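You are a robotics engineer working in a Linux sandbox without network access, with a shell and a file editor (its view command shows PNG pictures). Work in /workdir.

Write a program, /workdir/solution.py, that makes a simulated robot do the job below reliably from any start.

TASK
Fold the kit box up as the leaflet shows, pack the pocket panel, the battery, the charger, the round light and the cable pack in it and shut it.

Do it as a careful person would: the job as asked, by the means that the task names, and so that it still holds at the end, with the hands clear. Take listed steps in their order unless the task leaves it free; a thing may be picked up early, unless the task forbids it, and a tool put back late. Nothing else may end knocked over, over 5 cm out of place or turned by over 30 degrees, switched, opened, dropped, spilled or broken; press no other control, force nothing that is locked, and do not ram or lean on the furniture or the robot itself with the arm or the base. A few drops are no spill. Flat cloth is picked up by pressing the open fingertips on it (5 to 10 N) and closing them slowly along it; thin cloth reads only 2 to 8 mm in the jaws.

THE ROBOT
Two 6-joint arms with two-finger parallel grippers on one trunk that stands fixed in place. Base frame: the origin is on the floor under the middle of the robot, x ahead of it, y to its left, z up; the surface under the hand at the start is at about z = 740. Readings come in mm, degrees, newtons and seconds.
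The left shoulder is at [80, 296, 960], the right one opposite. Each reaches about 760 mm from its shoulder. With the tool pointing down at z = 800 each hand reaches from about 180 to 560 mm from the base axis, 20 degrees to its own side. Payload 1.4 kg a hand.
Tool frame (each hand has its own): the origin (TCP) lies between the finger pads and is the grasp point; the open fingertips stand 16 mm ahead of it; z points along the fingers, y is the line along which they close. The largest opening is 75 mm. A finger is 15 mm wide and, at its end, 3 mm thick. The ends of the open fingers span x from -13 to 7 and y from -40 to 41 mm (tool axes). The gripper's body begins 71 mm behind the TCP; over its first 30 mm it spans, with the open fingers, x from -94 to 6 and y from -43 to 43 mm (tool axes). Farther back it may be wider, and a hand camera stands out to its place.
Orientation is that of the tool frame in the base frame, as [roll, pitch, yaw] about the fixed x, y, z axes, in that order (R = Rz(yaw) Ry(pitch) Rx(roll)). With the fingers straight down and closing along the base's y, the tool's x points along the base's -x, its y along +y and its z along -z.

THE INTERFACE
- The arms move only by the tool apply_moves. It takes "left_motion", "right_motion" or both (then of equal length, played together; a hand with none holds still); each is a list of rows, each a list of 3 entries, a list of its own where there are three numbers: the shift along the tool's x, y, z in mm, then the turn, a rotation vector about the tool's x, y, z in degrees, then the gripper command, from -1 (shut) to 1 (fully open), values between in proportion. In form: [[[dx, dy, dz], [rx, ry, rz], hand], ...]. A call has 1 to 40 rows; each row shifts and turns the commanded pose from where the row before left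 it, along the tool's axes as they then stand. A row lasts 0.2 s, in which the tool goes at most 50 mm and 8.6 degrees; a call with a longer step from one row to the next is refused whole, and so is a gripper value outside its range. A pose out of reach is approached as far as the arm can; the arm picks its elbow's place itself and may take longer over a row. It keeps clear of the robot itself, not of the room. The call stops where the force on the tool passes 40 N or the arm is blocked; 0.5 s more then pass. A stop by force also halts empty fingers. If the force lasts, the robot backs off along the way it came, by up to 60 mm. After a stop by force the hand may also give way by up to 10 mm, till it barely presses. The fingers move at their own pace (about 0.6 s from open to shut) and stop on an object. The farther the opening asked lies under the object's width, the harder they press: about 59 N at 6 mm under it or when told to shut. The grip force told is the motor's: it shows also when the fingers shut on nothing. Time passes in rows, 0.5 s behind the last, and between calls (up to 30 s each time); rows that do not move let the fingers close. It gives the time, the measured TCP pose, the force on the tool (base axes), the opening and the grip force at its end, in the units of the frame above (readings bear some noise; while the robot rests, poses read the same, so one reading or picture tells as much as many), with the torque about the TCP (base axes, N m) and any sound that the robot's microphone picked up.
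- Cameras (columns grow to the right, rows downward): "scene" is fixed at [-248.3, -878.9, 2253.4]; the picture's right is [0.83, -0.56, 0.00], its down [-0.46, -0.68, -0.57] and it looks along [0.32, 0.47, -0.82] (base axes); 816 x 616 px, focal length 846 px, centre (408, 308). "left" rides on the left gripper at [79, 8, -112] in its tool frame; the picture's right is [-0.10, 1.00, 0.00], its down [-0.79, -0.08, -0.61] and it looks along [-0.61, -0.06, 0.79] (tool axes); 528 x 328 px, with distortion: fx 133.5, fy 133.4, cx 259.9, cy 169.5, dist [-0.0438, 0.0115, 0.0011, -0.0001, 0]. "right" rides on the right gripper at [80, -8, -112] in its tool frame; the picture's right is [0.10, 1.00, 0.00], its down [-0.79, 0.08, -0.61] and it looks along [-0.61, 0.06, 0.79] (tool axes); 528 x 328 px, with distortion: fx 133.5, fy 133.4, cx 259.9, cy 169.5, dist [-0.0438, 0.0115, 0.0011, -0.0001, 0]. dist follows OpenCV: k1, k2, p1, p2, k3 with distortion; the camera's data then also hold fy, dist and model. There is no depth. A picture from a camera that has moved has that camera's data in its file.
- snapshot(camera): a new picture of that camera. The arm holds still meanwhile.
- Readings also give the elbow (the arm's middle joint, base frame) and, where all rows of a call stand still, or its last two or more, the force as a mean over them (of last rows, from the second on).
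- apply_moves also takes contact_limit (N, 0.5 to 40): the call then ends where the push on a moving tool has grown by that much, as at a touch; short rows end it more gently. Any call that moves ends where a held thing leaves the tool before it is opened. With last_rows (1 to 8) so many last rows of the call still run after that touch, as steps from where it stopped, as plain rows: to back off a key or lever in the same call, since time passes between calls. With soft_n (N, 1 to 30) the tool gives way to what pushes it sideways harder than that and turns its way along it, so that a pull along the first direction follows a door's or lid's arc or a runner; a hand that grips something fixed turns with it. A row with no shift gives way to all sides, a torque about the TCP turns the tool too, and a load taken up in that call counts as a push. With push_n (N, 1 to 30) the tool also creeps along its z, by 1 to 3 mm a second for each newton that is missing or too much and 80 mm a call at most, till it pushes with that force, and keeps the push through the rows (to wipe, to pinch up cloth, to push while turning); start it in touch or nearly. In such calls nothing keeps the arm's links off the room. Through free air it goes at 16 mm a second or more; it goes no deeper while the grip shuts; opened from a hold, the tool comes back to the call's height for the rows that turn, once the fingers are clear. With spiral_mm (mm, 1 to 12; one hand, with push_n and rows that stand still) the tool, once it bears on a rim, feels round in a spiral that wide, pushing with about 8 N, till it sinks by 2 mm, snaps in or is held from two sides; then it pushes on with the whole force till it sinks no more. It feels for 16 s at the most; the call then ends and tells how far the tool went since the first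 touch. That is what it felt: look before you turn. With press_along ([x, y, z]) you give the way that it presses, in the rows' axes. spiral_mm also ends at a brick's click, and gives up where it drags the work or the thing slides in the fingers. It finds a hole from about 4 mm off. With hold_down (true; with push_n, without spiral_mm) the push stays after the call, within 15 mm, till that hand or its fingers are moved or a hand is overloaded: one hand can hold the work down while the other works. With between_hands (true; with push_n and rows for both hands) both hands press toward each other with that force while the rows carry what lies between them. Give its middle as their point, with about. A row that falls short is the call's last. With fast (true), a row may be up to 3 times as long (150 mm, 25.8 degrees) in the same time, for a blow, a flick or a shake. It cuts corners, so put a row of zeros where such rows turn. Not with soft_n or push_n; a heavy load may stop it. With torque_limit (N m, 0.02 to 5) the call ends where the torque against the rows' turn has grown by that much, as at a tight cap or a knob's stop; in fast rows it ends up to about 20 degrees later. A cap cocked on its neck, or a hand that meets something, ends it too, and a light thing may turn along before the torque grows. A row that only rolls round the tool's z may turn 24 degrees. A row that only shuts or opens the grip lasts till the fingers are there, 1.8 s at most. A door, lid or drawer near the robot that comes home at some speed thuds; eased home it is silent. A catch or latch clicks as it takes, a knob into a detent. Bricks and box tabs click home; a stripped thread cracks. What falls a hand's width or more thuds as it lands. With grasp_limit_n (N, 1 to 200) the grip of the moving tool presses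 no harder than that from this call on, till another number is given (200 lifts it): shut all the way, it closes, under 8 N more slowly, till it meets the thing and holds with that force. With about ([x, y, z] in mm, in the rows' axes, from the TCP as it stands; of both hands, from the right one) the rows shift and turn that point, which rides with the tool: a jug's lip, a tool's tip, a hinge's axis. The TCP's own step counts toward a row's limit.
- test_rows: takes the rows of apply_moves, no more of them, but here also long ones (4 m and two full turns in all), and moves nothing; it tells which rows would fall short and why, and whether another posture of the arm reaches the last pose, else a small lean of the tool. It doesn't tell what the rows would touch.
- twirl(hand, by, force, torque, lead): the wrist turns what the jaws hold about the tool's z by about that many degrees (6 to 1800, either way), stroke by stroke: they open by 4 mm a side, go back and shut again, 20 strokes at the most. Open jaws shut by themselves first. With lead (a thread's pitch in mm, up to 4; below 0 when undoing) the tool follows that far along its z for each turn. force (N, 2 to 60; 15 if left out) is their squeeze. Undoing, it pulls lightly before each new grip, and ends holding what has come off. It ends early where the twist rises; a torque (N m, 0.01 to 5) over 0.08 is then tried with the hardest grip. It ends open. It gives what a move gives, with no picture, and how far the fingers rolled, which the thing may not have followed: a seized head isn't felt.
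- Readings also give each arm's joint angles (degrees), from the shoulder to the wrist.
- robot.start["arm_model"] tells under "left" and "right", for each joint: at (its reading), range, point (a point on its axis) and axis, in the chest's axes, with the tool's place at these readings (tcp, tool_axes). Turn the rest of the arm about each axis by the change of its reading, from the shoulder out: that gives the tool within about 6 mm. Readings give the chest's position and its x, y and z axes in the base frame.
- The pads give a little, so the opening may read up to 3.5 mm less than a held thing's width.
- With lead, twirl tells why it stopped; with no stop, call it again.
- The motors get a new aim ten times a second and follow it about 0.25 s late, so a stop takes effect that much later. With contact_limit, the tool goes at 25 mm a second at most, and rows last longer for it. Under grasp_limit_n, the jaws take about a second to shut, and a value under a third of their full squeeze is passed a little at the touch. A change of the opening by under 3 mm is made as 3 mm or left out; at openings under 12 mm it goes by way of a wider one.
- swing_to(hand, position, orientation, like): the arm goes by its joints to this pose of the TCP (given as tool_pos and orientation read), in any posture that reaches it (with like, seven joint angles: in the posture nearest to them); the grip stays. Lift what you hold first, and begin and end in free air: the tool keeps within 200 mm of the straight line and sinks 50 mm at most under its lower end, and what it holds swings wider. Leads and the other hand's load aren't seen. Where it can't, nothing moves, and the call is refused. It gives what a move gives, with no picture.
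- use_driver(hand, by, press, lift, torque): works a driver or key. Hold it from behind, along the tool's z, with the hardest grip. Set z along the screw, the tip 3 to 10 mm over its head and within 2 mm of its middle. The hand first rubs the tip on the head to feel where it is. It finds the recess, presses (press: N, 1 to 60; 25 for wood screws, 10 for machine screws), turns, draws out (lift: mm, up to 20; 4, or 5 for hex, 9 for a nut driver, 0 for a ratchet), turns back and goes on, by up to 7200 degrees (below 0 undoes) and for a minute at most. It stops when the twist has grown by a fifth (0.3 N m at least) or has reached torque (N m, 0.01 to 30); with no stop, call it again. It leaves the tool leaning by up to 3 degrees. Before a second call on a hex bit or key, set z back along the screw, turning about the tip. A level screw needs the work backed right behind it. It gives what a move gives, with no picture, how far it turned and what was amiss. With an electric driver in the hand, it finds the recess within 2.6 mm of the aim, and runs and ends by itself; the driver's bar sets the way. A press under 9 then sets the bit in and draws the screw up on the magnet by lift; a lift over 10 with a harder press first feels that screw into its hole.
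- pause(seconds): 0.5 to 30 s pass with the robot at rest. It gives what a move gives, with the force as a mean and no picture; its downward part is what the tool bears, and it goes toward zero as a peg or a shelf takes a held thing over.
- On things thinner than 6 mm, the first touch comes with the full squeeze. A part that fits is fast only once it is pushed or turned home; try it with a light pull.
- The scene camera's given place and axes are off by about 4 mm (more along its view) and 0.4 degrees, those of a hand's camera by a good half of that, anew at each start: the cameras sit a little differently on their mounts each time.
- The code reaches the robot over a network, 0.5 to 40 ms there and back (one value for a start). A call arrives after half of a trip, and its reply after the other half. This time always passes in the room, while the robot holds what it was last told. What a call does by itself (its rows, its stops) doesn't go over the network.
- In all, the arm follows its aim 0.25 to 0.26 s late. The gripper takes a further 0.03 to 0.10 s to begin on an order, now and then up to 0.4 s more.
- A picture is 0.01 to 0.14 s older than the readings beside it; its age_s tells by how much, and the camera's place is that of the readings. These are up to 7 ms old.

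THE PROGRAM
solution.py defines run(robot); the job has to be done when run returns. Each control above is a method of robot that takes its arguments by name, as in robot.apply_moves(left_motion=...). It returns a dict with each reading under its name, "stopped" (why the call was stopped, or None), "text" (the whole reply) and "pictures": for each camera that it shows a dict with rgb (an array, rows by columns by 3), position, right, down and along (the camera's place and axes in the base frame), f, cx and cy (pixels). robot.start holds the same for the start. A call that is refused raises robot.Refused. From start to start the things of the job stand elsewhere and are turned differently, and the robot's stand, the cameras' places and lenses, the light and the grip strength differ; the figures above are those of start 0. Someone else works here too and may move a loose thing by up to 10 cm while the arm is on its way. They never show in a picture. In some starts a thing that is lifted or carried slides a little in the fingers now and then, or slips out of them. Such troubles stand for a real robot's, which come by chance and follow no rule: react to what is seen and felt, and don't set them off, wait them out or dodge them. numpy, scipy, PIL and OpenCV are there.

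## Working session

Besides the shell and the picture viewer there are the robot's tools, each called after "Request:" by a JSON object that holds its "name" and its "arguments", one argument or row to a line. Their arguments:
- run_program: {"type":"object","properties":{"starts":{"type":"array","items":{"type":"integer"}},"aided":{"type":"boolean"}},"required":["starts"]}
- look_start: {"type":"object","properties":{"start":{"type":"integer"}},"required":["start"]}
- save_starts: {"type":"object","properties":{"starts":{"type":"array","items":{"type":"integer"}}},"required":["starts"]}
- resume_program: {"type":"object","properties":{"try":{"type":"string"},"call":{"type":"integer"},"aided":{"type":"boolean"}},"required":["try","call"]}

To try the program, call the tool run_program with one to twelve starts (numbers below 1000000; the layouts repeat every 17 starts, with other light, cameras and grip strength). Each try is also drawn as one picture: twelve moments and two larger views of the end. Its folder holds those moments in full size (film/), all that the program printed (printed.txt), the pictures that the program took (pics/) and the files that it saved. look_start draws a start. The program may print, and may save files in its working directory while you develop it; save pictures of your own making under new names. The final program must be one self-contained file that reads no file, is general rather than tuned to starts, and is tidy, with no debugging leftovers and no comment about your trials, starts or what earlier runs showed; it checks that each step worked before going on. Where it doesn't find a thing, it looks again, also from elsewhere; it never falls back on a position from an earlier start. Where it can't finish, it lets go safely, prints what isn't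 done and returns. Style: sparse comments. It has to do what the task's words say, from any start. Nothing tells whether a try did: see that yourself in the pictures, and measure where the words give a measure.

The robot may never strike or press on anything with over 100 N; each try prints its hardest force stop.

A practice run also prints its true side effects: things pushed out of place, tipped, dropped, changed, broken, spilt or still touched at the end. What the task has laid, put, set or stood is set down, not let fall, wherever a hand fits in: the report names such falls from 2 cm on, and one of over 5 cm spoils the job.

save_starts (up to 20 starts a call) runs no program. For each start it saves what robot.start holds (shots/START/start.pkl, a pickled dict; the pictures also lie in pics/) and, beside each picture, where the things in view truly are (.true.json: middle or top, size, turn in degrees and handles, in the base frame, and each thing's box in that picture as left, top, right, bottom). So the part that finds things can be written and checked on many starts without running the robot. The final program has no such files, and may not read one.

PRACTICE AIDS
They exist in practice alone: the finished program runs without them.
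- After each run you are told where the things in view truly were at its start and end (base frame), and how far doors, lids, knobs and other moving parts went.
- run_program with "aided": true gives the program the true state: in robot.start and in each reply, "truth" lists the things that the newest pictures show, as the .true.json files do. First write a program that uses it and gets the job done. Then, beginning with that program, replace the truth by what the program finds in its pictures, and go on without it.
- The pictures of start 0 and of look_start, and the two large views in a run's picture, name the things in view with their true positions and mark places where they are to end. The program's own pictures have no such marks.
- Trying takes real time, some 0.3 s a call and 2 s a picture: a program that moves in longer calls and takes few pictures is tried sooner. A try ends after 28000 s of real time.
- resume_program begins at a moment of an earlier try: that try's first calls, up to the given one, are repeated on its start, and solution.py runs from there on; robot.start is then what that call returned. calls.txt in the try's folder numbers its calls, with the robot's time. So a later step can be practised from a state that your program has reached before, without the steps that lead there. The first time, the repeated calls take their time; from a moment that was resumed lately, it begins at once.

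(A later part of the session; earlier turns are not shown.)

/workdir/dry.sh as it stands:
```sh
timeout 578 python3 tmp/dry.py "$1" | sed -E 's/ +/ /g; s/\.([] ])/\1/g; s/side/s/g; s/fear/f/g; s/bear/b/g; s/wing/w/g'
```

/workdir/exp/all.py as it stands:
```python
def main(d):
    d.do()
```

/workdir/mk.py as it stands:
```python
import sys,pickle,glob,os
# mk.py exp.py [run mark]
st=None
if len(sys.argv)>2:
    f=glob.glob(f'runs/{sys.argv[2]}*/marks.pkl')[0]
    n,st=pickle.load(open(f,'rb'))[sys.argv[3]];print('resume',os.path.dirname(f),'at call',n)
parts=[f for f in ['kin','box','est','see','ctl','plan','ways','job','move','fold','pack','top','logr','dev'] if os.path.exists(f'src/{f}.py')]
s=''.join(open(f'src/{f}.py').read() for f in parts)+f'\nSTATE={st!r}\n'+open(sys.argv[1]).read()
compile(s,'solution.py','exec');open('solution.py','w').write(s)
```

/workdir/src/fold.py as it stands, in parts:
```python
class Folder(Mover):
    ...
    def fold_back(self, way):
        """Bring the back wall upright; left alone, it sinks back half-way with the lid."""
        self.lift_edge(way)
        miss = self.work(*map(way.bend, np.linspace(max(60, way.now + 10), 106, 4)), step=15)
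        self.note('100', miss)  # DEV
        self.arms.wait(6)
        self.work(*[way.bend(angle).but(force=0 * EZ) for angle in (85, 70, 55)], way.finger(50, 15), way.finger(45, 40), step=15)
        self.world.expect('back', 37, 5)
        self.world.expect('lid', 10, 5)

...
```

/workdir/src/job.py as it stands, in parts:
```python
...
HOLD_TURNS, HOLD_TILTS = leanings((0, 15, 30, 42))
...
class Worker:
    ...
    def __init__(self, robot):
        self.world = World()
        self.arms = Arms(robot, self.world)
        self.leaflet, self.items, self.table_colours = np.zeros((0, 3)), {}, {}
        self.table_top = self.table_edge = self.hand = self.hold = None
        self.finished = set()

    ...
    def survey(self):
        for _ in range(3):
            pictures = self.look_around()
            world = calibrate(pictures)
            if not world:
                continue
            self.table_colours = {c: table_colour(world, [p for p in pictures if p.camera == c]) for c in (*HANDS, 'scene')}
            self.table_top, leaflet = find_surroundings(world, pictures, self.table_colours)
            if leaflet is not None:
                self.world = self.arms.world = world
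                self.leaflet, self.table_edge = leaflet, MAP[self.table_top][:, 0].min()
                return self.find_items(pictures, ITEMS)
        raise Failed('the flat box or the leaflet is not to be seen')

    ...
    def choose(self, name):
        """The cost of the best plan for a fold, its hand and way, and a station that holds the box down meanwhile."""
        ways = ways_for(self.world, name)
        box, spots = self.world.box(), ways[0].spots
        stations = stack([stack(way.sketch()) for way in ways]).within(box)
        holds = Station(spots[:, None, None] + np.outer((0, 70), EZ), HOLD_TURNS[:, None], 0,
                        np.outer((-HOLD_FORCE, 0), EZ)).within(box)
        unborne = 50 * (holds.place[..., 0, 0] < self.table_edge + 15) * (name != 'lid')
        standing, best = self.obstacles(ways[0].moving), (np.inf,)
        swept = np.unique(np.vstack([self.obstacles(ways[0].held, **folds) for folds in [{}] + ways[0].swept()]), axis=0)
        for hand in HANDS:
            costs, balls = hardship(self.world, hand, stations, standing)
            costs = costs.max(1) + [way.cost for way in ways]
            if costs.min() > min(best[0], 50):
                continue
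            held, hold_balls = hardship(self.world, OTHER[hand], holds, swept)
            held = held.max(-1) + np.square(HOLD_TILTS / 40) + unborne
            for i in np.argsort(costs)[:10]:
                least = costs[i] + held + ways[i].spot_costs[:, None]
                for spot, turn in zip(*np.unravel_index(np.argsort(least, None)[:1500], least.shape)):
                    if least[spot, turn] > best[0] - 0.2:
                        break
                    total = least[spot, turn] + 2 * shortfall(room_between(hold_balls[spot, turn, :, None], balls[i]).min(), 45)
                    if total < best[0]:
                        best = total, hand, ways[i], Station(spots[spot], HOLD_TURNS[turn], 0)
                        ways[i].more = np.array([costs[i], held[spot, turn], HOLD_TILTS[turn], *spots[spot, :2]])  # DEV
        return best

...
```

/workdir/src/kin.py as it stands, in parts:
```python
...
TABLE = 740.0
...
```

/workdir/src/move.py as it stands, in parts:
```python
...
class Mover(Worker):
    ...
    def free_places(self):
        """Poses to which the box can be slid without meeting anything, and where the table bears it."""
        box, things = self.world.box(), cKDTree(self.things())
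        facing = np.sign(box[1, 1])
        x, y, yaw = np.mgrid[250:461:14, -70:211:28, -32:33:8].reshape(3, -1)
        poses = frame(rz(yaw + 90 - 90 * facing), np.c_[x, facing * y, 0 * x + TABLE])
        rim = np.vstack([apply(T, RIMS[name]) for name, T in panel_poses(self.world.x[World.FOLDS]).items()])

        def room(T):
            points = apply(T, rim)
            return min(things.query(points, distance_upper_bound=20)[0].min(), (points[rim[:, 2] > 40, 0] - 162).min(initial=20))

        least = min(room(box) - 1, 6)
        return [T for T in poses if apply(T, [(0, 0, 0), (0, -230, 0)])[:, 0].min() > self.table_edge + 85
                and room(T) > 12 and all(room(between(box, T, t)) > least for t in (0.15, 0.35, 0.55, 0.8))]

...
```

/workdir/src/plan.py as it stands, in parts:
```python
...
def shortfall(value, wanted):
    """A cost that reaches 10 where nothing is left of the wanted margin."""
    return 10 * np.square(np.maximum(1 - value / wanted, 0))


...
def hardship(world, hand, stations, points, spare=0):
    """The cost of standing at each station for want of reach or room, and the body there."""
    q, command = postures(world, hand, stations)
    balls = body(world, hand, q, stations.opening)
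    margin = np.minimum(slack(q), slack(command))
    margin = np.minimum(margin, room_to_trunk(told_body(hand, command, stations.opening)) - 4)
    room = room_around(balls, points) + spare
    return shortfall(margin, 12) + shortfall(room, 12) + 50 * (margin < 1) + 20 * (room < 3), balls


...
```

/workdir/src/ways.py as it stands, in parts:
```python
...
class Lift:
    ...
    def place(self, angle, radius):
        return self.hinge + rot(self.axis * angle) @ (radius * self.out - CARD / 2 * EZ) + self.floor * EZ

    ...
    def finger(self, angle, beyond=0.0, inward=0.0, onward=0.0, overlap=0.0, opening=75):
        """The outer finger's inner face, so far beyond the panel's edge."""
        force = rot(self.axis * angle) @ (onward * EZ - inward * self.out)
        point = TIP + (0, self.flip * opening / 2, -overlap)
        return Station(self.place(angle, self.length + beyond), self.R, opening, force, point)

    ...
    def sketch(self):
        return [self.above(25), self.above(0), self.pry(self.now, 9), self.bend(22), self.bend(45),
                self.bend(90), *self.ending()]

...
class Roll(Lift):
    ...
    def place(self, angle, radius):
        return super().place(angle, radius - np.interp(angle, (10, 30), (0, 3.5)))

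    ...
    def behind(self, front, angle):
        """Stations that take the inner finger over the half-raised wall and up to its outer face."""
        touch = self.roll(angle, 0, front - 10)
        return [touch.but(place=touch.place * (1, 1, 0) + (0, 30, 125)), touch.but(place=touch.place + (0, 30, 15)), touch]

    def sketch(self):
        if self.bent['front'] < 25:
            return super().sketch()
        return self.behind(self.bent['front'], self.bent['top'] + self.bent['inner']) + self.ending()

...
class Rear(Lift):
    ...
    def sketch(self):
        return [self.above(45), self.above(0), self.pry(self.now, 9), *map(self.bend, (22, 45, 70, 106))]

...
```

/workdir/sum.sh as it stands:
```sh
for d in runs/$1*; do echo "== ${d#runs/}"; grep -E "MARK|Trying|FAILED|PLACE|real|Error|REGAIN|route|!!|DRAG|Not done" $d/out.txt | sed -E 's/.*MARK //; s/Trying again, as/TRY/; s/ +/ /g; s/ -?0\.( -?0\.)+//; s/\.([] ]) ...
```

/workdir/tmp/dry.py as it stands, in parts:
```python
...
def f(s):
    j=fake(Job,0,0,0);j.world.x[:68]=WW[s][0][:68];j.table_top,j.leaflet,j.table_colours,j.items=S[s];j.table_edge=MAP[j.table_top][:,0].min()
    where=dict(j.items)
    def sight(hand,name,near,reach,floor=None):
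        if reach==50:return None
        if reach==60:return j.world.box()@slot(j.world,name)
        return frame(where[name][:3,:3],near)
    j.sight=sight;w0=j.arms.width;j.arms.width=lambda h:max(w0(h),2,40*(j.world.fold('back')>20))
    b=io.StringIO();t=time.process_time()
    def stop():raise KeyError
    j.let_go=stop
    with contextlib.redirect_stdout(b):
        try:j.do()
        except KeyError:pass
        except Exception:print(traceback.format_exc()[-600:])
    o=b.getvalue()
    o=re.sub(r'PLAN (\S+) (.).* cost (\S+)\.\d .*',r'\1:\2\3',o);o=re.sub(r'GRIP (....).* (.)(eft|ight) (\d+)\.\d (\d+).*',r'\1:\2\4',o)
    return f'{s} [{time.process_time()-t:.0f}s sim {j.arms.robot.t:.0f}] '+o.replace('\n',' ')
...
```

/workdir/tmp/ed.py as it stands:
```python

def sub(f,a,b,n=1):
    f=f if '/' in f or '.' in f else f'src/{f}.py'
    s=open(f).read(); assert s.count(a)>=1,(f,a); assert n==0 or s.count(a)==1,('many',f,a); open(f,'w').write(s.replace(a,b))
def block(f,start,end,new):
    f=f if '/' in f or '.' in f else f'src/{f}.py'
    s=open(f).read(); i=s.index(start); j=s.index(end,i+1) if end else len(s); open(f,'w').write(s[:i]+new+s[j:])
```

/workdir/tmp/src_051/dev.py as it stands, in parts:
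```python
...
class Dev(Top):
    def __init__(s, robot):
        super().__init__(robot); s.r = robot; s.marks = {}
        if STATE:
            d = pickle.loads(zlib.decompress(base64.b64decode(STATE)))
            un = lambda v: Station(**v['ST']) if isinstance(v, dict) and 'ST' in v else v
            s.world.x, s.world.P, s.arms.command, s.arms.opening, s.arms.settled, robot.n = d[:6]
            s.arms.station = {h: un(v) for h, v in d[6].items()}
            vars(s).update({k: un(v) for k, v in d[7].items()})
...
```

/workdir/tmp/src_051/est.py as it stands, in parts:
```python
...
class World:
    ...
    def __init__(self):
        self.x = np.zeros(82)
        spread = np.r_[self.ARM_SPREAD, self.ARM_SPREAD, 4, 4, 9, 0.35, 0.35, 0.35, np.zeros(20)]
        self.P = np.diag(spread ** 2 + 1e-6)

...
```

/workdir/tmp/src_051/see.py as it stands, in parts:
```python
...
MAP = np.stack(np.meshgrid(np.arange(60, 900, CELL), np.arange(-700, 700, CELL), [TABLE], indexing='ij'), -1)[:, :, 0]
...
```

```bash
cd /workdir; cat > tmp/e1.py <<'EOF'
exec(open('tmp/ed.py').read())
sub('est',"        self.x = np.zeros(82)\n","        self.x, self.table_edge = np.zeros(82), 0.0\n")
sub('plan',"""    return shortfall(margin, 12) + shortfall(room, 12) + 50 * (margin < 1) + 20 * (room < 3), balls""",
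"""    unborne = (stations.place[..., 2] < TABLE + 4.3) & (stations.place[..., 0] < world.table_edge + 12)
    return shortfall(margin, 12) + shortfall(room, 12) + 50 * ((margin < 1) | unborne) + 20 * (room < 3), balls""")
sub('plan','for want of reach or room,','for want of reach, room or table,')
sub('job',"        unborne = 50 * (holds.place[..., 0, 0] < self.table_edge + 15) * (name != 'lid')\n","")
sub('job'," + np.square(HOLD_TILTS / 40) + unborne"," + np.square(HOLD_TILTS / 40)")
sub('job',"self.table_top = self.table_edge = self.hand","self.table_top = self.hand")
sub('job',"self.leaflet, self.table_edge = leaflet","self.leaflet, world.table_edge = leaflet")
sub('move',"> self.table_edge + 85","> self.world.table_edge + 65")
sub('move',"np.mgrid[250:461:14, -70:211:28, -32:33:8]","np.mgrid[250:461:14, -70:211:20, -32:33:8]")
sub('ways',"""*map(self.bend, (22, 45, 70, 106))]""","""*map(self.bend, (22, 45, 70, 106)),
                self.finger(45, 30)]""")
sub('fold',"way.finger(45, 40), step=15","way.finger(45, 30), step=15")
sub('ways',"""            return super().sketch()
""","""            return super().sketch() + self.behind(43, 12)[:1]
""")
sub('dev',"s.arms.station = {h: un(v) for h, v in d[6].items()}","s.arms.station = {h: un(v) for h, v in d[6].items()}; s.world.table_edge = MAP[d[7]['table_top']][:, 0].min()")
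sub('tmp/dry.py',"j.table_edge=","j.world.table_edge=")
EOF
python3 tmp/e1.py; sh dry.sh "[2,1,6,3,9,12,14,15]"
```

```text
2 [70s sim 371] PLACE 1 [418 70 32] TOUCH 0 [-60 60] [ -60 -240] s+:l0 s-:r1 f+:l0 f-:r1 b-:r0 PLACE 8 [390 150 0] TOUCH 0 [-60 60] [ -60 -240] b+:l7 front:l0 w+:r0 PLACE 2 [376 90 16] TOUCH 0 [-60 0] [ 60 -240] w-:r1 flap:r0 back:r4 pock:r160 try:j.do() ~~~~^^ File "/workdir/src/top.py", line 82, in do (self.pack_next if packing else self.fold_next)(names, stages[1:]) ~~~~~~~~~~~~~~~~~~~~~~~~~~~~~~~~~~~~~~~~~~~~~~~^^^^^^^^^^^^^^^^^^^ File "/workdir/src/top.py", line 60, in pack_next self.draw_nearer(name) ~~~~~~~~~~~~~~~~^^^^^^ File "/workdir/src/pack.py", line 52, in draw_nearer if tree.query(trail)[0].min() > 8 and trail[..., 0].min() > self.table_edge + 10: ^^^^^^^^^^^^^^^ AttributeError: 'Job' object has no attribute 'table_edge' 
1 [104s sim 362] PLACE 1 [457 48 -18] s-:l1 PLACE 2 [390 70 -8] TOUCH 0 [-60 0] [ 60 -240] s+:l2 f+:l0 f-:l0 b+:r2 b-:l0 front:l0 w+:r1 PLACE 6 [446 30 0] TOUCH 0 [-60 0] [ 60 -240] w-:r5 flap:r0 back:r4 pock:r252 try:j.do() ~~~~^^ File "/workdir/src/top.py", line 82, in do (self.pack_next if packing else self.fold_next)(names, stages[1:]) ~~~~~~~~~~~~~~~~~~~~~~~~~~~~~~~~~~~~~~~~~~~~~~~^^^^^^^^^^^^^^^^^^^ File "/workdir/src/top.py", line 60, in pack_next self.draw_nearer(name) ~~~~~~~~~~~~~~~~^^^^^^ File "/workdir/src/pack.py", line 52, in draw_nearer if tree.query(trail)[0].min() > 8 and trail[..., 0].min() > self.table_edge + 10: ^^^^^^^^^^^^^^^ AttributeError: 'Job' object has no attribute 'table_edge' 
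6 [152s sim 497] PLACE 2 [ 390 -190 -156] TOUCH 0 [ -60 -240] [-60 60] s+:r2 PLACE 3 [ 390 -210 -164] TOUCH 0 [ -60 -240] [-60 60] s-:r2 f+:r0 f-:r1 b+:r1 b-:r2 front:r0 w-:l2 PLACE 5 [ 404 -130 -172] TOUCH 0 [ -60 -240] [-60 60] w+:l4 flap:l0 back:l5 pock:r0 batt:r1 char:l10 roun:l0 cabl:l4 lid:l0 route left False 5 -13 [465 70 882] route cost 62.2 
3 [58s sim 364] PLACE 3 [418 150 -8] TOUCH 0 [-60 0] [ 60 -240] s+:l2 s-:l6 f+:l0 f-:l0 b+:l3 b-:l0 front:l0 w+:r3 PLACE 6 [446 50 -8] TOUCH 0 [-60 0] [ 60 -240] w-:l5 flap:r0 back:r5 pock:r107 try:j.do() ~~~~^^ File "/workdir/src/top.py", line 82, in do (self.pack_next if packing else self.fold_next)(names, stages[1:]) ~~~~~~~~~~~~~~~~~~~~~~~~~~~~~~~~~~~~~~~~~~~~~~~^^^^^^^^^^^^^^^^^^^ File "/workdir/src/top.py", line 60, in pack_next self.draw_nearer(name) ~~~~~~~~~~~~~~~~^^^^^^ File "/workdir/src/pack.py", line 52, in draw_nearer if tree.query(trail)[0].min() > 8 and trail[..., 0].min() > self.table_edge + 10: ^^^^^^^^^^^^^^^ AttributeError: 'Job' object has no attribute 'table_edge' 
9 [96s sim 370] PLACE 1 [432 90 32] TOUCH 0 [-60 60] [ -60 -240] s+:l0 s-:r1 f+:l0 f-:r1 b-:r0 PLACE 0 [362 90 0] TOUCH 0 [ 0 60] [ 0 -240] b+:r0 front:l0 w+:r0 PLACE 2 [376 90 16] TOUCH 0 [ 0 60] [ 0 -240] w-:r1 flap:r0 back:r3 pock:r129 try:j.do() ~~~~^^ File "/workdir/src/top.py", line 82, in do (self.pack_next if packing else self.fold_next)(names, stages[1:]) ~~~~~~~~~~~~~~~~~~~~~~~~~~~~~~~~~~~~~~~~~~~~~~~^^^^^^^^^^^^^^^^^^^ File "/workdir/src/top.py", line 60, in pack_next self.draw_nearer(name) ~~~~~~~~~~~~~~~~^^^^^^ File "/workdir/src/pack.py", line 52, in draw_nearer if tree.query(trail)[0].min() > 8 and trail[..., 0].min() > self.table_edge + 10: ^^^^^^^^^^^^^^^ AttributeError: 'Job' object has no attribute 'table_edge' 
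12 [94s sim 436] PLACE 3 [390 70 -8] TOUCH 0 [-60 0] [ 60 -240] s+:l3 s-:r3 f+:l0 f-:l0 b+:r1 b-:l0 front:l0 w+:r0 w-:r8 flap:r0 back:r5 pock:r1 batt:r1 char:l1 roun:l0 cabl:l128 try:j.do() ~~~~^^ File "/workdir/src/top.py", line 82, in do (self.pack_next if packing else self.fold_next)(names, stages[1:]) ~~~~~~~~~~~~~~~~~~~~~~~~~~~~~~~~~~~~~~~~~~~~~~~^^^^^^^^^^^^^^^^^^^ File "/workdir/src/top.py", line 60, in pack_next self.draw_nearer(name) ~~~~~~~~~~~~~~~~^^^^^^ File "/workdir/src/pack.py", line 52, in draw_nearer if tree.query(trail)[0].min() > 8 and trail[..., 0].min() > self.table_edge + 10: ^^^^^^^^^^^^^^^ AttributeError: 'Job' object has no attribute 'table_edge' 
14 [84s sim 483] PLACE 4 [390 10 16] TOUCH 0 [-60 0] [ 60 -240] s+:l3 s-:r3 f+:l0 f-:r1 b-:r1 b+:r9 front:l0 w-:r2 PLACE 2 [362 30 8] TOUCH 0 [-60 0] [ 60 -240] w+:r1 flap:r0 back:r3 pock:r1 batt:r1 char:l1 roun:l0 cabl:l2 lid:r0 
15 [68s sim 377] PLACE 2 [390 90 -8] TOUCH 0 [-60 0] [ 60 -240] s+:l1 s-:r4 f+:l0 f-:l0 b+:r6 b-:l0 front:l0 w+:r1 w-:r6 flap:r0 back:r5 pock:r1 batt:r62 try:j.do() ~~~~^^ File "/workdir/src/top.py", line 82, in do (self.pack_next if packing else self.fold_next)(names, stages[1:]) ~~~~~~~~~~~~~~~~~~~~~~~~~~~~~~~~~~~~~~~~~~~~~~~^^^^^^^^^^^^^^^^^^^ File "/workdir/src/top.py", line 60, in pack_next self.draw_nearer(name) ~~~~~~~~~~~~~~~~^^^^^^ File "/workdir/src/pack.py", line 52, in draw_nearer if tree.query(trail)[0].min() > 8 and trail[..., 0].min() > self.table_edge + 10: ^^^^^^^^^^^^^^^ AttributeError: 'Job' object has no attribute 'table_edge' 
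```

```bash
cd /workdir; sed -i 's/> self.table_edge + 10/> self.world.table_edge + 10/' src/pack.py; grep -n "self.table_edge" src/*.py; sh dry.sh "[2,15]"; python3 mk.py exp/all.py
```

```text
src/est.py:61:        self.x, self.table_edge = np.zeros(82), 0.0
2 [100s sim 504] PLACE 1 [418 70 32] TOUCH 0 [-60 60] [ -60 -240] s+:l0 s-:r1 f+:l0 f-:r1 b-:r0 PLACE 8 [390 150 0] TOUCH 0 [-60 60] [ -60 -240] b+:l7 front:l0 w+:r0 PLACE 2 [376 90 16] TOUCH 0 [-60 0] [ 60 -240] w-:r1 flap:r0 back:r4 pock:r160 DRAG right 5.6 [-103.9 60 0 ] route cost 6.1 pock:r2 batt:r1 char:l8 roun:l0 cabl:l0 lid:r0 
15 [108s sim 487] PLACE 2 [390 90 -8] TOUCH 0 [-60 0] [ 60 -240] s+:l1 s-:r4 f+:l0 f-:l0 b+:r6 b-:l0 front:l0 w+:r1 w-:r6 flap:r0 back:r5 pock:r1 batt:r62 DRAG right 2.1 [40 0 0] batt:r1 char:l1 roun:l0 cabl:l2 lid:r0 
```

Request:
{"name": "run_program", "arguments": {
  "starts": [51,52,53,54,60,66],
  "aided": true
}}

```text
start 51: the program ran to its end; ended at 626 s after 284 calls; force stops 0; side effects: none; picture: runs/056_start51/film.png
truly, at the start (base frame, mm): kit box middle [368.0, 102.0, 741.0], turned 153.0 degrees; pocket panel middle [482.0, -249.0, 748.0], turned -173.0 degrees; kit box inside top [367.0, 101.0, 743.0], turned 153.0 degrees; battery middle [308.0, -423.0, 749.0], turned 58.0 degrees; charger middle [416.0, 481.0, 749.0], turned -90.0 degrees; round light middle [271.0, 492.0, 749.0], turned -163.0 degrees; cable pack middle [471.0, 375.0, 749.0], turned 19.0 degrees; kit box lid flap middle [212.0, -200.0, 741.0], turned to 0.0 degrees (shut 90.0, open 0.0); kit box left lid wing middle [365.0, -160.0, 741.0], turned to 0.0 degrees (shut 90.0, open 0.0); kit box lid middle [262.0, -103.0, 741.0], turned to -0.0 degrees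 (shut 90.0, open 0.0); kit box right front ear middle [308.0, 265.0, 741.0], turned to -0.0 degrees (shut 90.0, open 0.0); kit box left back ear middle [428.0, -61.0, 741.0], turned to 0.0 degrees (shut 90.0, open 0.0); kit box right lid wing middle [156.0, -52.0, 741.0], turned to 0.0 degrees (shut 90.0, open 0.0); kit box back wall middle [314.0, -3.0, 741.0], turned to -0.0 degrees (shut 90.0, open 0.0)
truly, at the end (base frame, mm): kit box middle [438.0, 132.0, 741.0], turned 161.0 degrees; pocket panel middle [482.0, -249.0, 748.0], turned -173.0 degrees; battery middle [308.0, -423.0, 749.0], turned 58.0 degrees; charger middle [416.0, 481.0, 749.0], turned -90.0 degrees; round light middle [271.0, 492.0, 749.0], turned -163.0 degrees; cable pack middle [471.0, 375.0, 749.0], turned 19.0 degrees; kit box right side middle [342.0, 164.0, 768.0], turned to 89.8 degrees (shut 90.0, open 0.0); kit box lid flap middle [331.0, -183.0, 758.0], turned to 49.0 degrees (shut 90.0, open 0.0); kit box right back ear middle [342.0, 73.0, 768.0], turned to 94.1 degrees (shut 90.0, open 0.0); kit box wall top middle [466.0, 215.0, 795.0], turned to 80.6 degrees (shut 90.0, open 0.0); kit box right lid wing middle [272.0, -60.0, 762.0], turned to 94.0 degrees (shut 90.0, open 0.0); kit box lid middle [363.0, -87.0, 742.0], turned to -0.0 degrees (shut 90.0, open 0.0); kit box inner wall middle [465.0, 212.0, 770.0], turned to 98.6 degrees (shut 90.0, open 0.0); kit box front wall middle [467.0, 219.0, 768.0], turned to 89.5 degrees (shut 90.0, open 0.0); kit box left lid wing middle [456.0, -123.0, 762.0], turned to 83.6 degrees (shut 90.0, open 0.0); kit box back wall middle [400.0, 20.0, 742.0], turned to 0.0 degrees (shut 90.0, open 0.0)
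truly, parts that move: kit box lid flap turns from 90 (shut) to 0 (open) degrees: 0 at the start, 0 to 90.8 on the way, 49 at the end; kit box left lid wing turns from 90 (shut) to 0 (open) degrees: 0 at the start, 0 to 159 on the way, 83.6 at the end; kit box lid turns from 90 (shut) to 0 (open) degrees: -0 at the start, -0.2 to 1.2 on the way, -0 at the end; kit box right front ear turns from 90 (shut) to 0 (open) degrees: -0 at the start, -45.6 to 149.9 on the way, 89.6 at the end; kit box left back ear turns from 90 (shut) to 0 (open) degrees: 0 at the start, -27.9 to 156.8 on the way, 92.7 at the end; kit box right lid wing turns from 90 (shut) to 0 (open) degrees: 0 at the start, 0 to 158.7 on the way, 94 at the end; kit box back wall turns from 90 (shut) to 0 (open) degrees: -0 at the start, -1.5 to 0.4 on the way, 0 at the end; kit box right side turns from 90 (shut) to 0 (open) degrees: 0 at the start, 0 to 151.2 on the way, 89.8 at the end

start 52: the program ran to its end; ended at 548 s after 218 calls; force stops 1, the hardest at 58 N; side effects: none; picture: runs/056_start52/film.png
truly, at the start (base frame, mm): kit box middle [459.0, 45.0, 741.0], turned 162.0 degrees; pocket panel middle [685.0, -296.0, 748.0], turned -27.0 degrees; kit box inside top [459.0, 43.0, 743.0], turned 162.0 degrees; battery middle [479.0, -503.0, 749.0], turned 75.0 degrees; charger middle [672.0, 298.0, 749.0], turned 32.0 degrees; round light middle [516.0, 393.0, 749.0], turned 165.0 degrees; cable pack middle [565.0, 468.0, 749.0], turned 86.0 degrees; kit box right front ear middle [375.0, 197.0, 741.0], turned to -0.0 degrees (shut 90.0, open 0.0); kit box right side middle [338.0, 85.0, 741.0], turned to 0.0 degrees (shut 90.0, open 0.0); kit box front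 wall middle [497.0, 157.0, 741.0], turned to -0.0 degrees (shut 90.0, open 0.0); kit box wall top middle [506.0, 186.0, 741.0], turned to -0.0 degrees (shut 90.0, open 0.0); kit box inner wall middle [515.0, 214.0, 741.0], turned to -0.0 degrees (shut 90.0, open 0.0); kit box right back ear middle [301.0, -26.0, 741.0], turned to 0.0 degrees (shut 90.0, open 0.0); kit box lid flap middle [352.0, -277.0, 741.0], turned to 0.0 degrees (shut 90.0, open 0.0); kit box back wall middle [422.0, -67.0, 741.0], turned to -0.0 degrees (shut 90.0, open 0.0); kit box left front ear middle [618.0, 116.0, 741.0], turned to -0.0 degrees (shut 90.0, open 0.0)
truly, at the end (base frame, mm): kit box middle [406.0, 89.0, 741.0], turned 174.0 degrees; pocket panel middle [685.0, -296.0, 748.0], turned -27.0 degrees; kit box inside top [406.0, 88.0, 743.0], turned 174.0 degrees; battery middle [479.0, -503.0, 749.0], turned 75.0 degrees; charger middle [672.0, 298.0, 749.0], turned 32.0 degrees; round light middle [516.0, 393.0, 749.0], turned 165.0 degrees; cable pack middle [565.0, 468.0, 749.0], turned 86.0 degrees; kit box right front ear middle [333.0, 189.0, 776.0], turned to 83.4 degrees (shut 90.0, open 0.0); kit box inner wall middle [421.0, 227.0, 784.0], turned to 51.6 degrees (shut 90.0, open 0.0); kit box right side middle [296.0, 101.0, 767.0], turned to 70.2 degrees (shut 90.0, open 0.0); kit box right lid wing middle [263.0, -132.0, 742.0], turned to 0.1 degrees (shut 90.0, open 0.0); kit box lid middle [381.0, -141.0, 742.0], turned to -0.1 degrees (shut 90.0, open 0.0); kit box wall top middle [421.0, 233.0, 757.0], turned to 44.2 degrees (shut 90.0, open 0.0); kit box lid flap middle [369.0, -249.0, 742.0], turned to 0.2 degrees (shut 90.0, open 0.0); kit box front wall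 middle [418.0, 206.0, 748.0], turned to 13.5 degrees (shut 90.0, open 0.0); kit box right back ear middle [314.0, 13.0, 776.0], turned to 94.3 degrees (shut 90.0, open 0.0)
truly, parts that move: kit box right front ear turns from 90 (shut) to 0 (open) degrees: -0 at the start, -28.3 to 149.1 on the way, 83.4 at the end; kit box right side turns from 90 (shut) to 0 (open) degrees: 0 at the start, 0 to 147 on the way, 70.2 at the end; kit box front wall turns from 90 (shut) to 0 (open) degrees: -0 at the start, -1.1 to 90.7 on the way, 13.5 at the end; kit box wall top turns from 90 (shut) to 0 (open) degrees: -0 at the start, -0 to 98 on the way, 44.2 at the end; kit box inner wall turns from 90 (shut) to 0 (open) degrees: -0 at the start, -0 to 109.4 on the way, 51.6 at the end; kit box right back ear turns from 90 (shut) to 0 (open) degrees: 0 at the start, -28.2 to 160 on the way, 94.3 at the end; kit box lid flap turns from 90 (shut) to 0 (open) degrees: 0 at the start, 0 to 0.2 on the way, 0.2 at the end; kit box back wall turns from 90 (shut) to 0 (open) degrees: -0 at the start, -0.8 to 8.1 on the way, 0.1 at the end

start 53: the program ran to its end; ended at 847 s after 383 calls; force stops 0; side effects: kb box lid is still touched; picture: runs/056_start53/film.png
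truly, at the start (base frame, mm): kit box middle [449.0, 128.0, 741.0], turned -172.0 degrees; pocket panel middle [702.0, -287.0, 748.0], turned 114.0 degrees; kit box inside top [449.0, 126.0, 743.0], turned -172.0 degrees; battery middle [467.0, -313.0, 749.0], turned 8.0 degrees; charger middle [600.0, 473.0, 749.0], turned 151.0 degrees; round light middle [467.0, 512.0, 749.0], turned 149.0 degrees; cable pack middle [373.0, 399.0, 749.0], turned -176.0 degrees; kit box lid flap middle [494.0, -209.0, 741.0], turned to 0.0 degrees (shut 90.0, open 0.0); kit box right lid wing middle [363.0, -121.0, 741.0], turned to 0.0 degrees (shut 90.0, open 0.0); kit box inner wall middle [425.0, 304.0, 741.0], turned to -0.0 degrees (shut 90.0, open 0.0); kit box right front ear middle [306.0, 227.0, 741.0], turned to -0.0 degrees (shut 90.0, open 0.0); kit box lid middle [480.0, -101.0, 741.0], turned to 0.0 degrees (shut 90.0, open 0.0); kit box wall top middle [429.0, 275.0, 741.0], turned to -0.0 degrees (shut 90.0, open 0.0); kit box front wall middle [433.0, 245.0, 741.0], turned to -0.0 degrees (shut 90.0, open 0.0); kit box right back ear middle [337.0, -6.0, 741.0], turned to 0.0 degrees (shut 90.0, open 0.0)
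truly, at the end (base frame, mm): kit box middle [360.0, 154.0, 741.0], turned -170.0 degrees; pocket panel middle [393.0, 119.0, 751.0], turned 100.0 degrees; kit box inside top [360.0, 152.0, 743.0], turned -170.0 degrees; battery middle [308.0, 105.0, 752.0], turned 10.0 degrees; charger middle [409.0, 193.0, 752.0], turned 10.0 degrees; round light middle [302.0, 178.0, 752.0], turned 153.0 degrees; cable pack middle [357.0, 184.0, 752.0], turned 10.0 degrees; kit box lid middle [368.0, 106.0, 870.0], turned to 29.6 degrees (shut 90.0, open 0.0); kit box wall top middle [344.0, 241.0, 795.0], turned to 84.5 degrees (shut 90.0, open 0.0); kit box right lid wing middle [271.0, 109.0, 862.0], turned to 93.0 degrees (shut 90.0, open 0.0); kit box inner wall middle [345.0, 237.0, 769.0], turned to 94.7 degrees (shut 90.0, open 0.0); kit box back wall middle [376.0, 64.0, 768.0], turned to 90.1 degrees (shut 90.0, open 0.0); kit box front wall middle [344.0, 244.0, 768.0], turned to 89.5 degrees (shut 90.0, open 0.0); kit box lid flap middle [357.0, 170.0, 941.0], turned to 69.4 degrees (shut 90.0, open 0.0); kit box right back ear middle [303.0, 57.0, 769.0], turned to 95.0 degrees (shut 90.0, open 0.0); kit box right front ear middle [273.0, 228.0, 769.0], turned to 89.6 degrees (shut 90.0, open 0.0)
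truly, parts that move: kit box lid flap turns from 90 (shut) to 0 (open) degrees: 0 at the start, 0 to 134.3 on the way, 69.4 at the end; kit box right lid wing turns from 90 (shut) to 0 (open) degrees: 0 at the start, 0 to 157.9 on the way, 93 at the end; kit box inner wall turns from 90 (shut) to 0 (open) degrees: -0 at the start, -0 to 110.1 on the way, 94.7 at the end; kit box right front ear turns from 90 (shut) to 0 (open) degrees: -0 at the start, -13.2 to 149.1 on the way, 89.6 at the end; kit box lid turns from 90 (shut) to 0 (open) degrees: 0 at the start, -0.1 to 40 on the way, 29.6 at the end; kit box wall top turns from 90 (shut) to 0 (open) degrees: -0 at the start, -0.2 to 98.1 on the way, 84.5 at the end; kit box front wall turns from 90 (shut) to 0 (open) degrees: -0 at the start, -0 to 90.6 on the way, 89.5 at the end; kit box right back ear turns from 90 (shut) to 0 (open) degrees: 0 at the start, -28.5 to 159.7 on the way, 95 at the end

start 54: the program ran to its end; ended at 271 s after 140 calls; force stops 0; side effects: none; picture: runs/056_start54/film.png
truly, at the start (base frame, mm): kit box middle [418.0, 99.0, 741.0], turned 176.0 degrees; pocket panel middle [614.0, -240.0, 748.0], turned 37.0 degrees; kit box inside top [418.0, 97.0, 743.0], turned 176.0 degrees; battery middle [360.0, -354.0, 749.0], turned -117.0 degrees; charger middle [642.0, 182.0, 749.0], turned -112.0 degrees; round light middle [500.0, 467.0, 749.0], turned 55.0 degrees; cable pack middle [312.0, 369.0, 749.0], turned -174.0 degrees; kit box right lid wing middle [285.0, -127.0, 741.0], turned to 0.0 degrees (shut 90.0, open 0.0); kit box right back ear middle [282.0, -10.0, 741.0], turned to 0.0 degrees (shut 90.0, open 0.0); kit box lid middle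 [402.0, -132.0, 741.0], turned to 0.0 degrees (shut 90.0, open 0.0); kit box back wall middle [410.0, -19.0, 741.0], turned to -0.0 degrees (shut 90.0, open 0.0); kit box lid flap middle [395.0, -240.0, 741.0], turned to 0.0 degrees (shut 90.0, open 0.0); kit box right front ear middle [298.0, 225.0, 741.0], turned to -0.0 degrees (shut 90.0, open 0.0); kit box right side middle [290.0, 107.0, 741.0], turned to 0.0 degrees (shut 90.0, open 0.0); kit box front wall middle [426.0, 217.0, 741.0], turned to -0.0 degrees (shut 90.0, open 0.0); kit box wall top middle [428.0, 247.0, 741.0], turned to -0.0 degrees (shut 90.0, open 0.0)
truly, at the end (base frame, mm): kit box middle [412.0, 125.0, 742.0], turned 168.0 degrees; pocket panel middle [614.0, -240.0, 748.0], turned 37.0 degrees; kit box inside top [411.0, 123.0, 743.0], turned 168.0 degrees; battery middle [360.0, -354.0, 749.0], turned -117.0 degrees; charger middle [642.0, 182.0, 749.0], turned -112.0 degrees; round light middle [500.0, 467.0, 749.0], turned 55.0 degrees; cable pack middle [312.0, 369.0, 749.0], turned -174.0 degrees; kit box right side middle [308.0, 148.0, 768.0], turned to 79.0 degrees (shut 90.0, open 0.0); kit box right front ear middle [330.0, 263.0, 767.0], turned to -5.5 degrees (shut 90.0, open 0.0); kit box lid flap middle [339.0, -207.0, 742.0], turned to 0.1 degrees (shut 90.0, open 0.0); kit box lid middle [362.0, -101.0, 741.0], turned to 0.5 degrees (shut 90.0, open 0.0); kit box right lid wing middle [246.0, -79.0, 742.0], turned to 0.2 degrees (shut 90.0, open 0.0); kit box right back ear middle [280.0, 33.0, 768.0], turned to -5.0 degrees (shut 90.0, open 0.0); kit box front wall middle [437.0, 240.0, 742.0], turned to 0.4 degrees (shut 90.0, open 0.0); kit box wall top middle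 [443.0, 269.0, 742.0], turned to -0.0 degrees (shut 90.0, open 0.0); kit box left front ear middle [503.0, 198.0, 769.0], turned to 84.9 degrees (shut 90.0, open 0.0)
truly, parts that move: kit box right lid wing turns from 90 (shut) to 0 (open) degrees: 0 at the start, 0 to 0.2 on the way, 0.2 at the end; kit box right back ear turns from 90 (shut) to 0 (open) degrees: 0 at the start, -5.1 to 0.1 on the way, -5 at the end; kit box lid turns from 90 (shut) to 0 (open) degrees: 0 at the start, 0 to 0.7 on the way, 0.5 at the end; kit box back wall turns from 90 (shut) to 0 (open) degrees: -0 at the start, -0.9 to 0.1 on the way, -0.6 at the end; kit box lid flap turns from 90 (shut) to 0 (open) degrees: 0 at the start, 0 to 0.1 on the way, 0.1 at the end; kit box right front ear turns from 90 (shut) to 0 (open) degrees: -0 at the start, -17.4 to -0 on the way, -5.5 at the end; kit box right side turns from 90 (shut) to 0 (open) degrees: 0 at the start, 0 to 142.6 on the way, 79 at the end; kit box front wall turns from 90 (shut) to 0 (open) degrees: -0 at the start, -0 to 0.5 on the way, 0.4 at the end

start 60: the program ran to its end; ended at 824 s after 353 calls; force stops 0; side effects: none; picture: runs/056_start60/film.png
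truly, at the start (base frame, mm): kit box middle [510.0, 133.0, 741.0], turned -176.0 degrees; pocket panel middle [695.0, -396.0, 748.0], turned -93.0 degrees; kit box inside top [510.0, 131.0, 743.0], turned -176.0 degrees; battery middle [415.0, -338.0, 749.0], turned 56.0 degrees; charger middle [569.0, 448.0, 749.0], turned -167.0 degrees; round light middle [387.0, 381.0, 749.0], turned 154.0 degrees; cable pack middle [665.0, 337.0, 749.0], turned -94.0 degrees; kit box right lid wing middle [410.0, -110.0, 741.0], turned to 0.0 degrees (shut 90.0, open 0.0); kit box right back ear middle [391.0, 6.0, 741.0], turned to 0.0 degrees (shut 90.0, open 0.0); kit box lid middle [527.0, -98.0, 741.0], turned to 0.0 degrees (shut 90.0, open 0.0); kit box right front ear middle [373.0, 241.0, 741.0], turned to -0.0 degrees (shut 90.0, open 0.0); kit box right side middle [382.0, 123.0, 741.0], turned to 0.0 degrees (shut 90.0, open 0.0); kit box back wall middle [518.0, 15.0, 741.0], turned to -0.0 degrees (shut 90.0, open 0.0); kit box lid flap middle [535.0, -206.0, 741.0], turned to 0.0 degrees (shut 90.0, open 0.0); kit box front wall middle [501.0, 251.0, 741.0], turned to -0.0 degrees (shut 90.0, open 0.0); kit box wall top middle [499.0, 281.0, 741.0], turned to -0.0 degrees (shut 90.0, open 0.0)
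truly, at the end (base frame, mm): kit box inside top [382.0, 89.0, 743.0], turned -165.0 degrees; kit box wall top middle [358.0, 176.0, 795.0], turned to 85.0 degrees (shut 90.0, open 0.0); kit box front wall middle [357.0, 179.0, 768.0], turned to 89.5 degrees (shut 90.0, open 0.0); kit box inner wall middle [359.0, 173.0, 769.0], turned to 94.2 degrees (shut 90.0, open 0.0); kit box lid flap middle [360.0, 168.0, 772.0], turned to 87.2 degrees (shut 90.0, open 0.0); kit box lid middle [383.0, 84.0, 794.0], turned to 92.5 degrees (shut 90.0, open 0.0); kit box left side middle [480.0, 118.0, 768.0], turned to 89.3 degrees (shut 90.0, open 0.0); kit box right lid wing middle [290.0, 62.0, 773.0], turned to 94.1 degrees (shut 90.0, open 0.0); kit box right side middle [283.0, 64.0, 768.0], turned to 89.3 degrees (shut 90.0, open 0.0); kit box right back ear middle [335.0, -14.0, 768.0], turned to 89.6 degrees (shut 90.0, open 0.0)
truly, parts that move: kit box right lid wing turns from 90 (shut) to 0 (open) degrees: 0 at the start, 0 to 160.4 on the way, 94.1 at the end; kit box right back ear turns from 90 (shut) to 0 (open) degrees: 0 at the start, -29.2 to 159.9 on the way, 89.6 at the end; kit box lid turns from 90 (shut) to 0 (open) degrees: 0 at the start, -0.8 to 92.5 on the way, 92.5 at the end; kit box right front ear turns from 90 (shut) to 0 (open) degrees: -0 at the start, -12.8 to 149.7 on the way, 89.6 at the end; kit box right side turns from 90 (shut) to 0 (open) degrees: 0 at the start, 0 to 147.3 on the way, 89.3 at the end; kit box back wall turns from 90 (shut) to 0 (open) degrees: -0 at the start, -0.6 to 90.6 on the way, 87.7 at the end; kit box lid flap turns from 90 (shut) to 0 (open) degrees: 0 at the start, 0 to 129.7 on the way, 87.2 at the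 end; kit box front wall turns from 90 (shut) to 0 (open) degrees: -0 at the start, -0.9 to 90.6 on the way, 89.5 at the end

start 66: the program ran to its end; ended at 727 s after 317 calls; force stops 0; side effects: none; picture: runs/056_start66/film.png
truly, at the start (base frame, mm): kit box middle [354.0, 116.0, 741.0], turned -160.0 degrees; pocket panel middle [488.0, -418.0, 748.0], turned -6.0 degrees; kit box inside top [354.0, 114.0, 743.0], turned -160.0 degrees; battery middle [263.0, -311.0, 749.0], turned -91.0 degrees; charger middle [535.0, 372.0, 749.0], turned 143.0 degrees; round light middle [242.0, 524.0, 749.0], turned -114.0 degrees; cable pack middle [245.0, 368.0, 749.0], turned -149.0 degrees; kit box left front ear middle [434.0, 270.0, 741.0], turned to -0.0 degrees (shut 90.0, open 0.0); kit box wall top middle [303.0, 255.0, 741.0], turned to -0.0 degrees (shut 90.0, open 0.0); kit box inner wall middle [293.0, 283.0, 741.0], turned to -0.0 degrees (shut 90.0, open 0.0); kit box front wall middle [313.0, 227.0, 741.0], turned to -0.0 degrees (shut 90.0, open 0.0); kit box right back ear middle [274.0, -38.0, 741.0], turned to 0.0 degrees (shut 90.0, open 0.0); kit box right lid wing middle [324.0, -145.0, 741.0], turned to 0.0 degrees (shut 90.0, open 0.0); kit box left side middle [474.0, 160.0, 741.0], turned to 0.0 degrees (shut 90.0, open 0.0); kit box right side middle [233.0, 72.0, 741.0], turned to 0.0 degrees (shut 90.0, open 0.0); kit box back wall middle [394.0, 5.0, 741.0], turned to -0.0 degrees (shut 90.0, open 0.0)
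truly, at the end (base frame, mm): kit box inside top [368.0, 52.0, 743.0], turned -175.0 degrees; kit box wall top middle [360.0, 142.0, 795.0], turned to 87.6 degrees (shut 90.0, open 0.0); kit box front wall middle [360.0, 145.0, 768.0], turned to 89.5 degrees (shut 90.0, open 0.0); kit box inner wall middle [360.0, 138.0, 769.0], turned to 91.6 degrees (shut 90.0, open 0.0); kit box lid flap middle [361.0, 133.0, 772.0], turned to 87.3 degrees (shut 90.0, open 0.0); kit box lid middle [369.0, 46.0, 794.0], turned to 92.5 degrees (shut 90.0, open 0.0); kit box right lid wing middle [273.0, 41.0, 774.0], turned to 92.9 degrees (shut 90.0, open 0.0); kit box right side middle [267.0, 44.0, 768.0], turned to 89.3 degrees (shut 90.0, open 0.0); kit box right back ear middle [304.0, -41.0, 768.0], turned to 89.6 degrees (shut 90.0, open 0.0); kit box back wall middle [377.0, -39.0, 768.0], turned to 87.6 degrees (shut 90.0, open 0.0); kit box left side middle [469.0, 63.0, 768.0], turned to 89.8 degrees (shut 90.0, open 0.0)
truly, parts that move: kit box left front ear turns from 90 (shut) to 0 (open) degrees: -0 at the start, -33.1 to 149.3 on the way, 89.6 at the end; kit box wall top turns from 90 (shut) to 0 (open) degrees: -0 at the start, -0.2 to 97.9 on the way, 87.6 at the end; kit box inner wall turns from 90 (shut) to 0 (open) degrees: -0 at the start, -0 to 109.9 on the way, 91.6 at the end; kit box front wall turns from 90 (shut) to 0 (open) degrees: -0 at the start, -7.6 to 90.5 on the way, 89.5 at the end; kit box right back ear turns from 90 (shut) to 0 (open) degrees: 0 at the start, -27.9 to 159.3 on the way, 89.6 at the end; kit box right lid wing turns from 90 (shut) to 0 (open) degrees: 0 at the start, 0 to 159.3 on the way, 92.9 at the end; kit box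 left side turns from 90 (shut) to 0 (open) degrees: 0 at the start, 0 to 148.1 on the way, 89.8 at the end; kit box right side turns from 90 (shut) to 0 (open) degrees: 0 at the start, 0 to 146.9 on the way, 89.3 at the end
```

```bash
cd /workdir; sh sum.sh 056 1300
```

```text
== 056_start51
cal 20;PLACE 4 [366 109 -28];TRY the finger slipped over the edge.;PLACE 3 [376 130 -16];REGAIN pose [379 125 -22.3];side+ 62;side- 82;fear+ 93;fear- 104;bear+ 115;bear- 126;bear- 137;front 162;wing+ 181;PLACE 4 [432 150 -16];REGAIN pose [426 138 -21.7];PLACE 4 [432 150 -16];wing- 218;REGAIN flap 40;flap 236;TRY the finger slipped over the edge.;TRY the finger slipped over the edge.;TRY the finger slipped over the edge.;TRY the finger slipped over the edge.;FAILED a step keeps failing ['do'];real 779 cpu 173;

== 056_start52
cal 20;PLACE 1 [458 46 -18];side- 40;PLACE 2 [390 70 -8];PLACE 2 [390 70 -8];side+ 78;fear+ 89;fear- 100;bear+ 111;bear- 122;!! 137 stopped in row 2 (left hand): the held thing left the tool; the commanded pose is now the measured one [];!! 141 stopped in row 2 (left hand): the held thing left the tool; the commanded pose is now the measured one [];!! 144 stopped in row 5 (left hand): the force on the tool passed its limit at 58 N (the readings are from after the stop); the commanded pose is now the measured one [];TRY a hand was held up.;route left False 0 -3 [393 153 843];route cost 18.7;REGAIN pose [402.8 90.4 -5.7];REGAIN top 90;TRY the tabs did not click into their slots.;route left False 0 -1 [401 172 843];route cost 12.2;REGAIN top 70;TRY the finger slipped over the edge.;TRY the tabs did not click into their slots.;route left False 0 -2 [399 175 843];route cost 14.9;FAILED a step keeps failing ['do'];real 687 cpu 175;

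== 056_start53
cal 20;PLACE 1 [404 90 32];REGAIN pose [444 103 20];side+ 49;side- 69;fear+ 80;fear- 91;fear- 102;bear- 113;PLACE 4 [390 130 -8];REGAIN pose [400 133.5];bear+ 133;front 154;wing+ 173;PLACE 2 [376 90 16];REGAIN pose [382 95 9.7];PLACE 2 [376 90 16];wing- 210;flap 228;back 243;DRAG right 5.6 [-103.9 60 0 ];pocket panel 247;pocket panel 259;battery 271;charger 283;charger 295;round light 307;cable pack 319;REGAIN lid 40;REGAIN pose [371.6 102.4 14.6];REGAIN lid 30;lid 337;route right False 0 -2 [366 30 854];route cost 14.8;REGAIN pose [382.6 66.1 13.6];TRY the box has moved.;route right False 0 -3 [374 -1 854];route cost 16.6;REGAIN pose [410.4 -40.7 15.3];REGAIN lid 15;REGAIN pose [403.9 -21.6 14.2];REGAIN pose [373.6 103.6 12.5];REGAIN lid 0;REGAIN pose [363.7 140.5 12.1];REGAIN lid 5;lid 365;route right False 0 -10 [359 43 854];route cost 42.8;REGAIN lid 40;REGAIN pose [356.2 153.7 11 ];REGAIN lid 30;lid 383;FAILED a step keeps failing ['do'];real 1092 cpu 192;

== 056_start54
cal 20;PLACE 5 [404 130 -16];side+ 49;side- 69;TRY the finger slipped over the edge.;REGAIN side- 120;fear+ 92;TRY the ear is not between the fingers.;TRY the ear is not between the fingers.;TRY the ear is not between the fingers.;TRY the ear is not between the fingers.;FAILED a step keeps failing ['do'];real 361 cpu 77;

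== 056_start60
cal 20;PLACE 1 [432 90 32];REGAIN pose [469 103 19.4];side+ 49;side- 69;fear+ 80;fear- 91;bear- 102;PLACE 1 [362 90 0];REGAIN pose [372 78 6.9];PLACE 1 [362 90 0];bear+ 131;front 152;TRY the finger slipped over the edge.;wing+ 186;PLACE 2 [376 90 16];REGAIN pose [376 88 10];PLACE 2 [376 90 16];PLACE 2 [376 90 16];wing- 233;flap 251;back 266;DRAG right 5.3 [-80];route right False 0 1 [ 416 -153 952];route cost 9.3;pocket panel 270;pocket panel 282;battery 294;charger 306;round light 318;DRAG left 3.8 [-120];cable pack 322;cable pack 334;lid 352;real 1096 cpu 234;

== 056_start66
cal 20;PLACE 1 [390 90 -8];REGAIN pose [380 93 3.4];side+ 49;side- 69;fear+ 80;fear- 91;bear- 102;bear- 113;PLACE 0 [362 50 8];bear+ 133;front 154;wing+ 173;TRY the finger slipped over the edge.;wing- 205;flap 223;back 238;pocket panel 250;battery 262;charger 274;round light 286;cable pack 298;lid 316;real 963 cpu 223;
```

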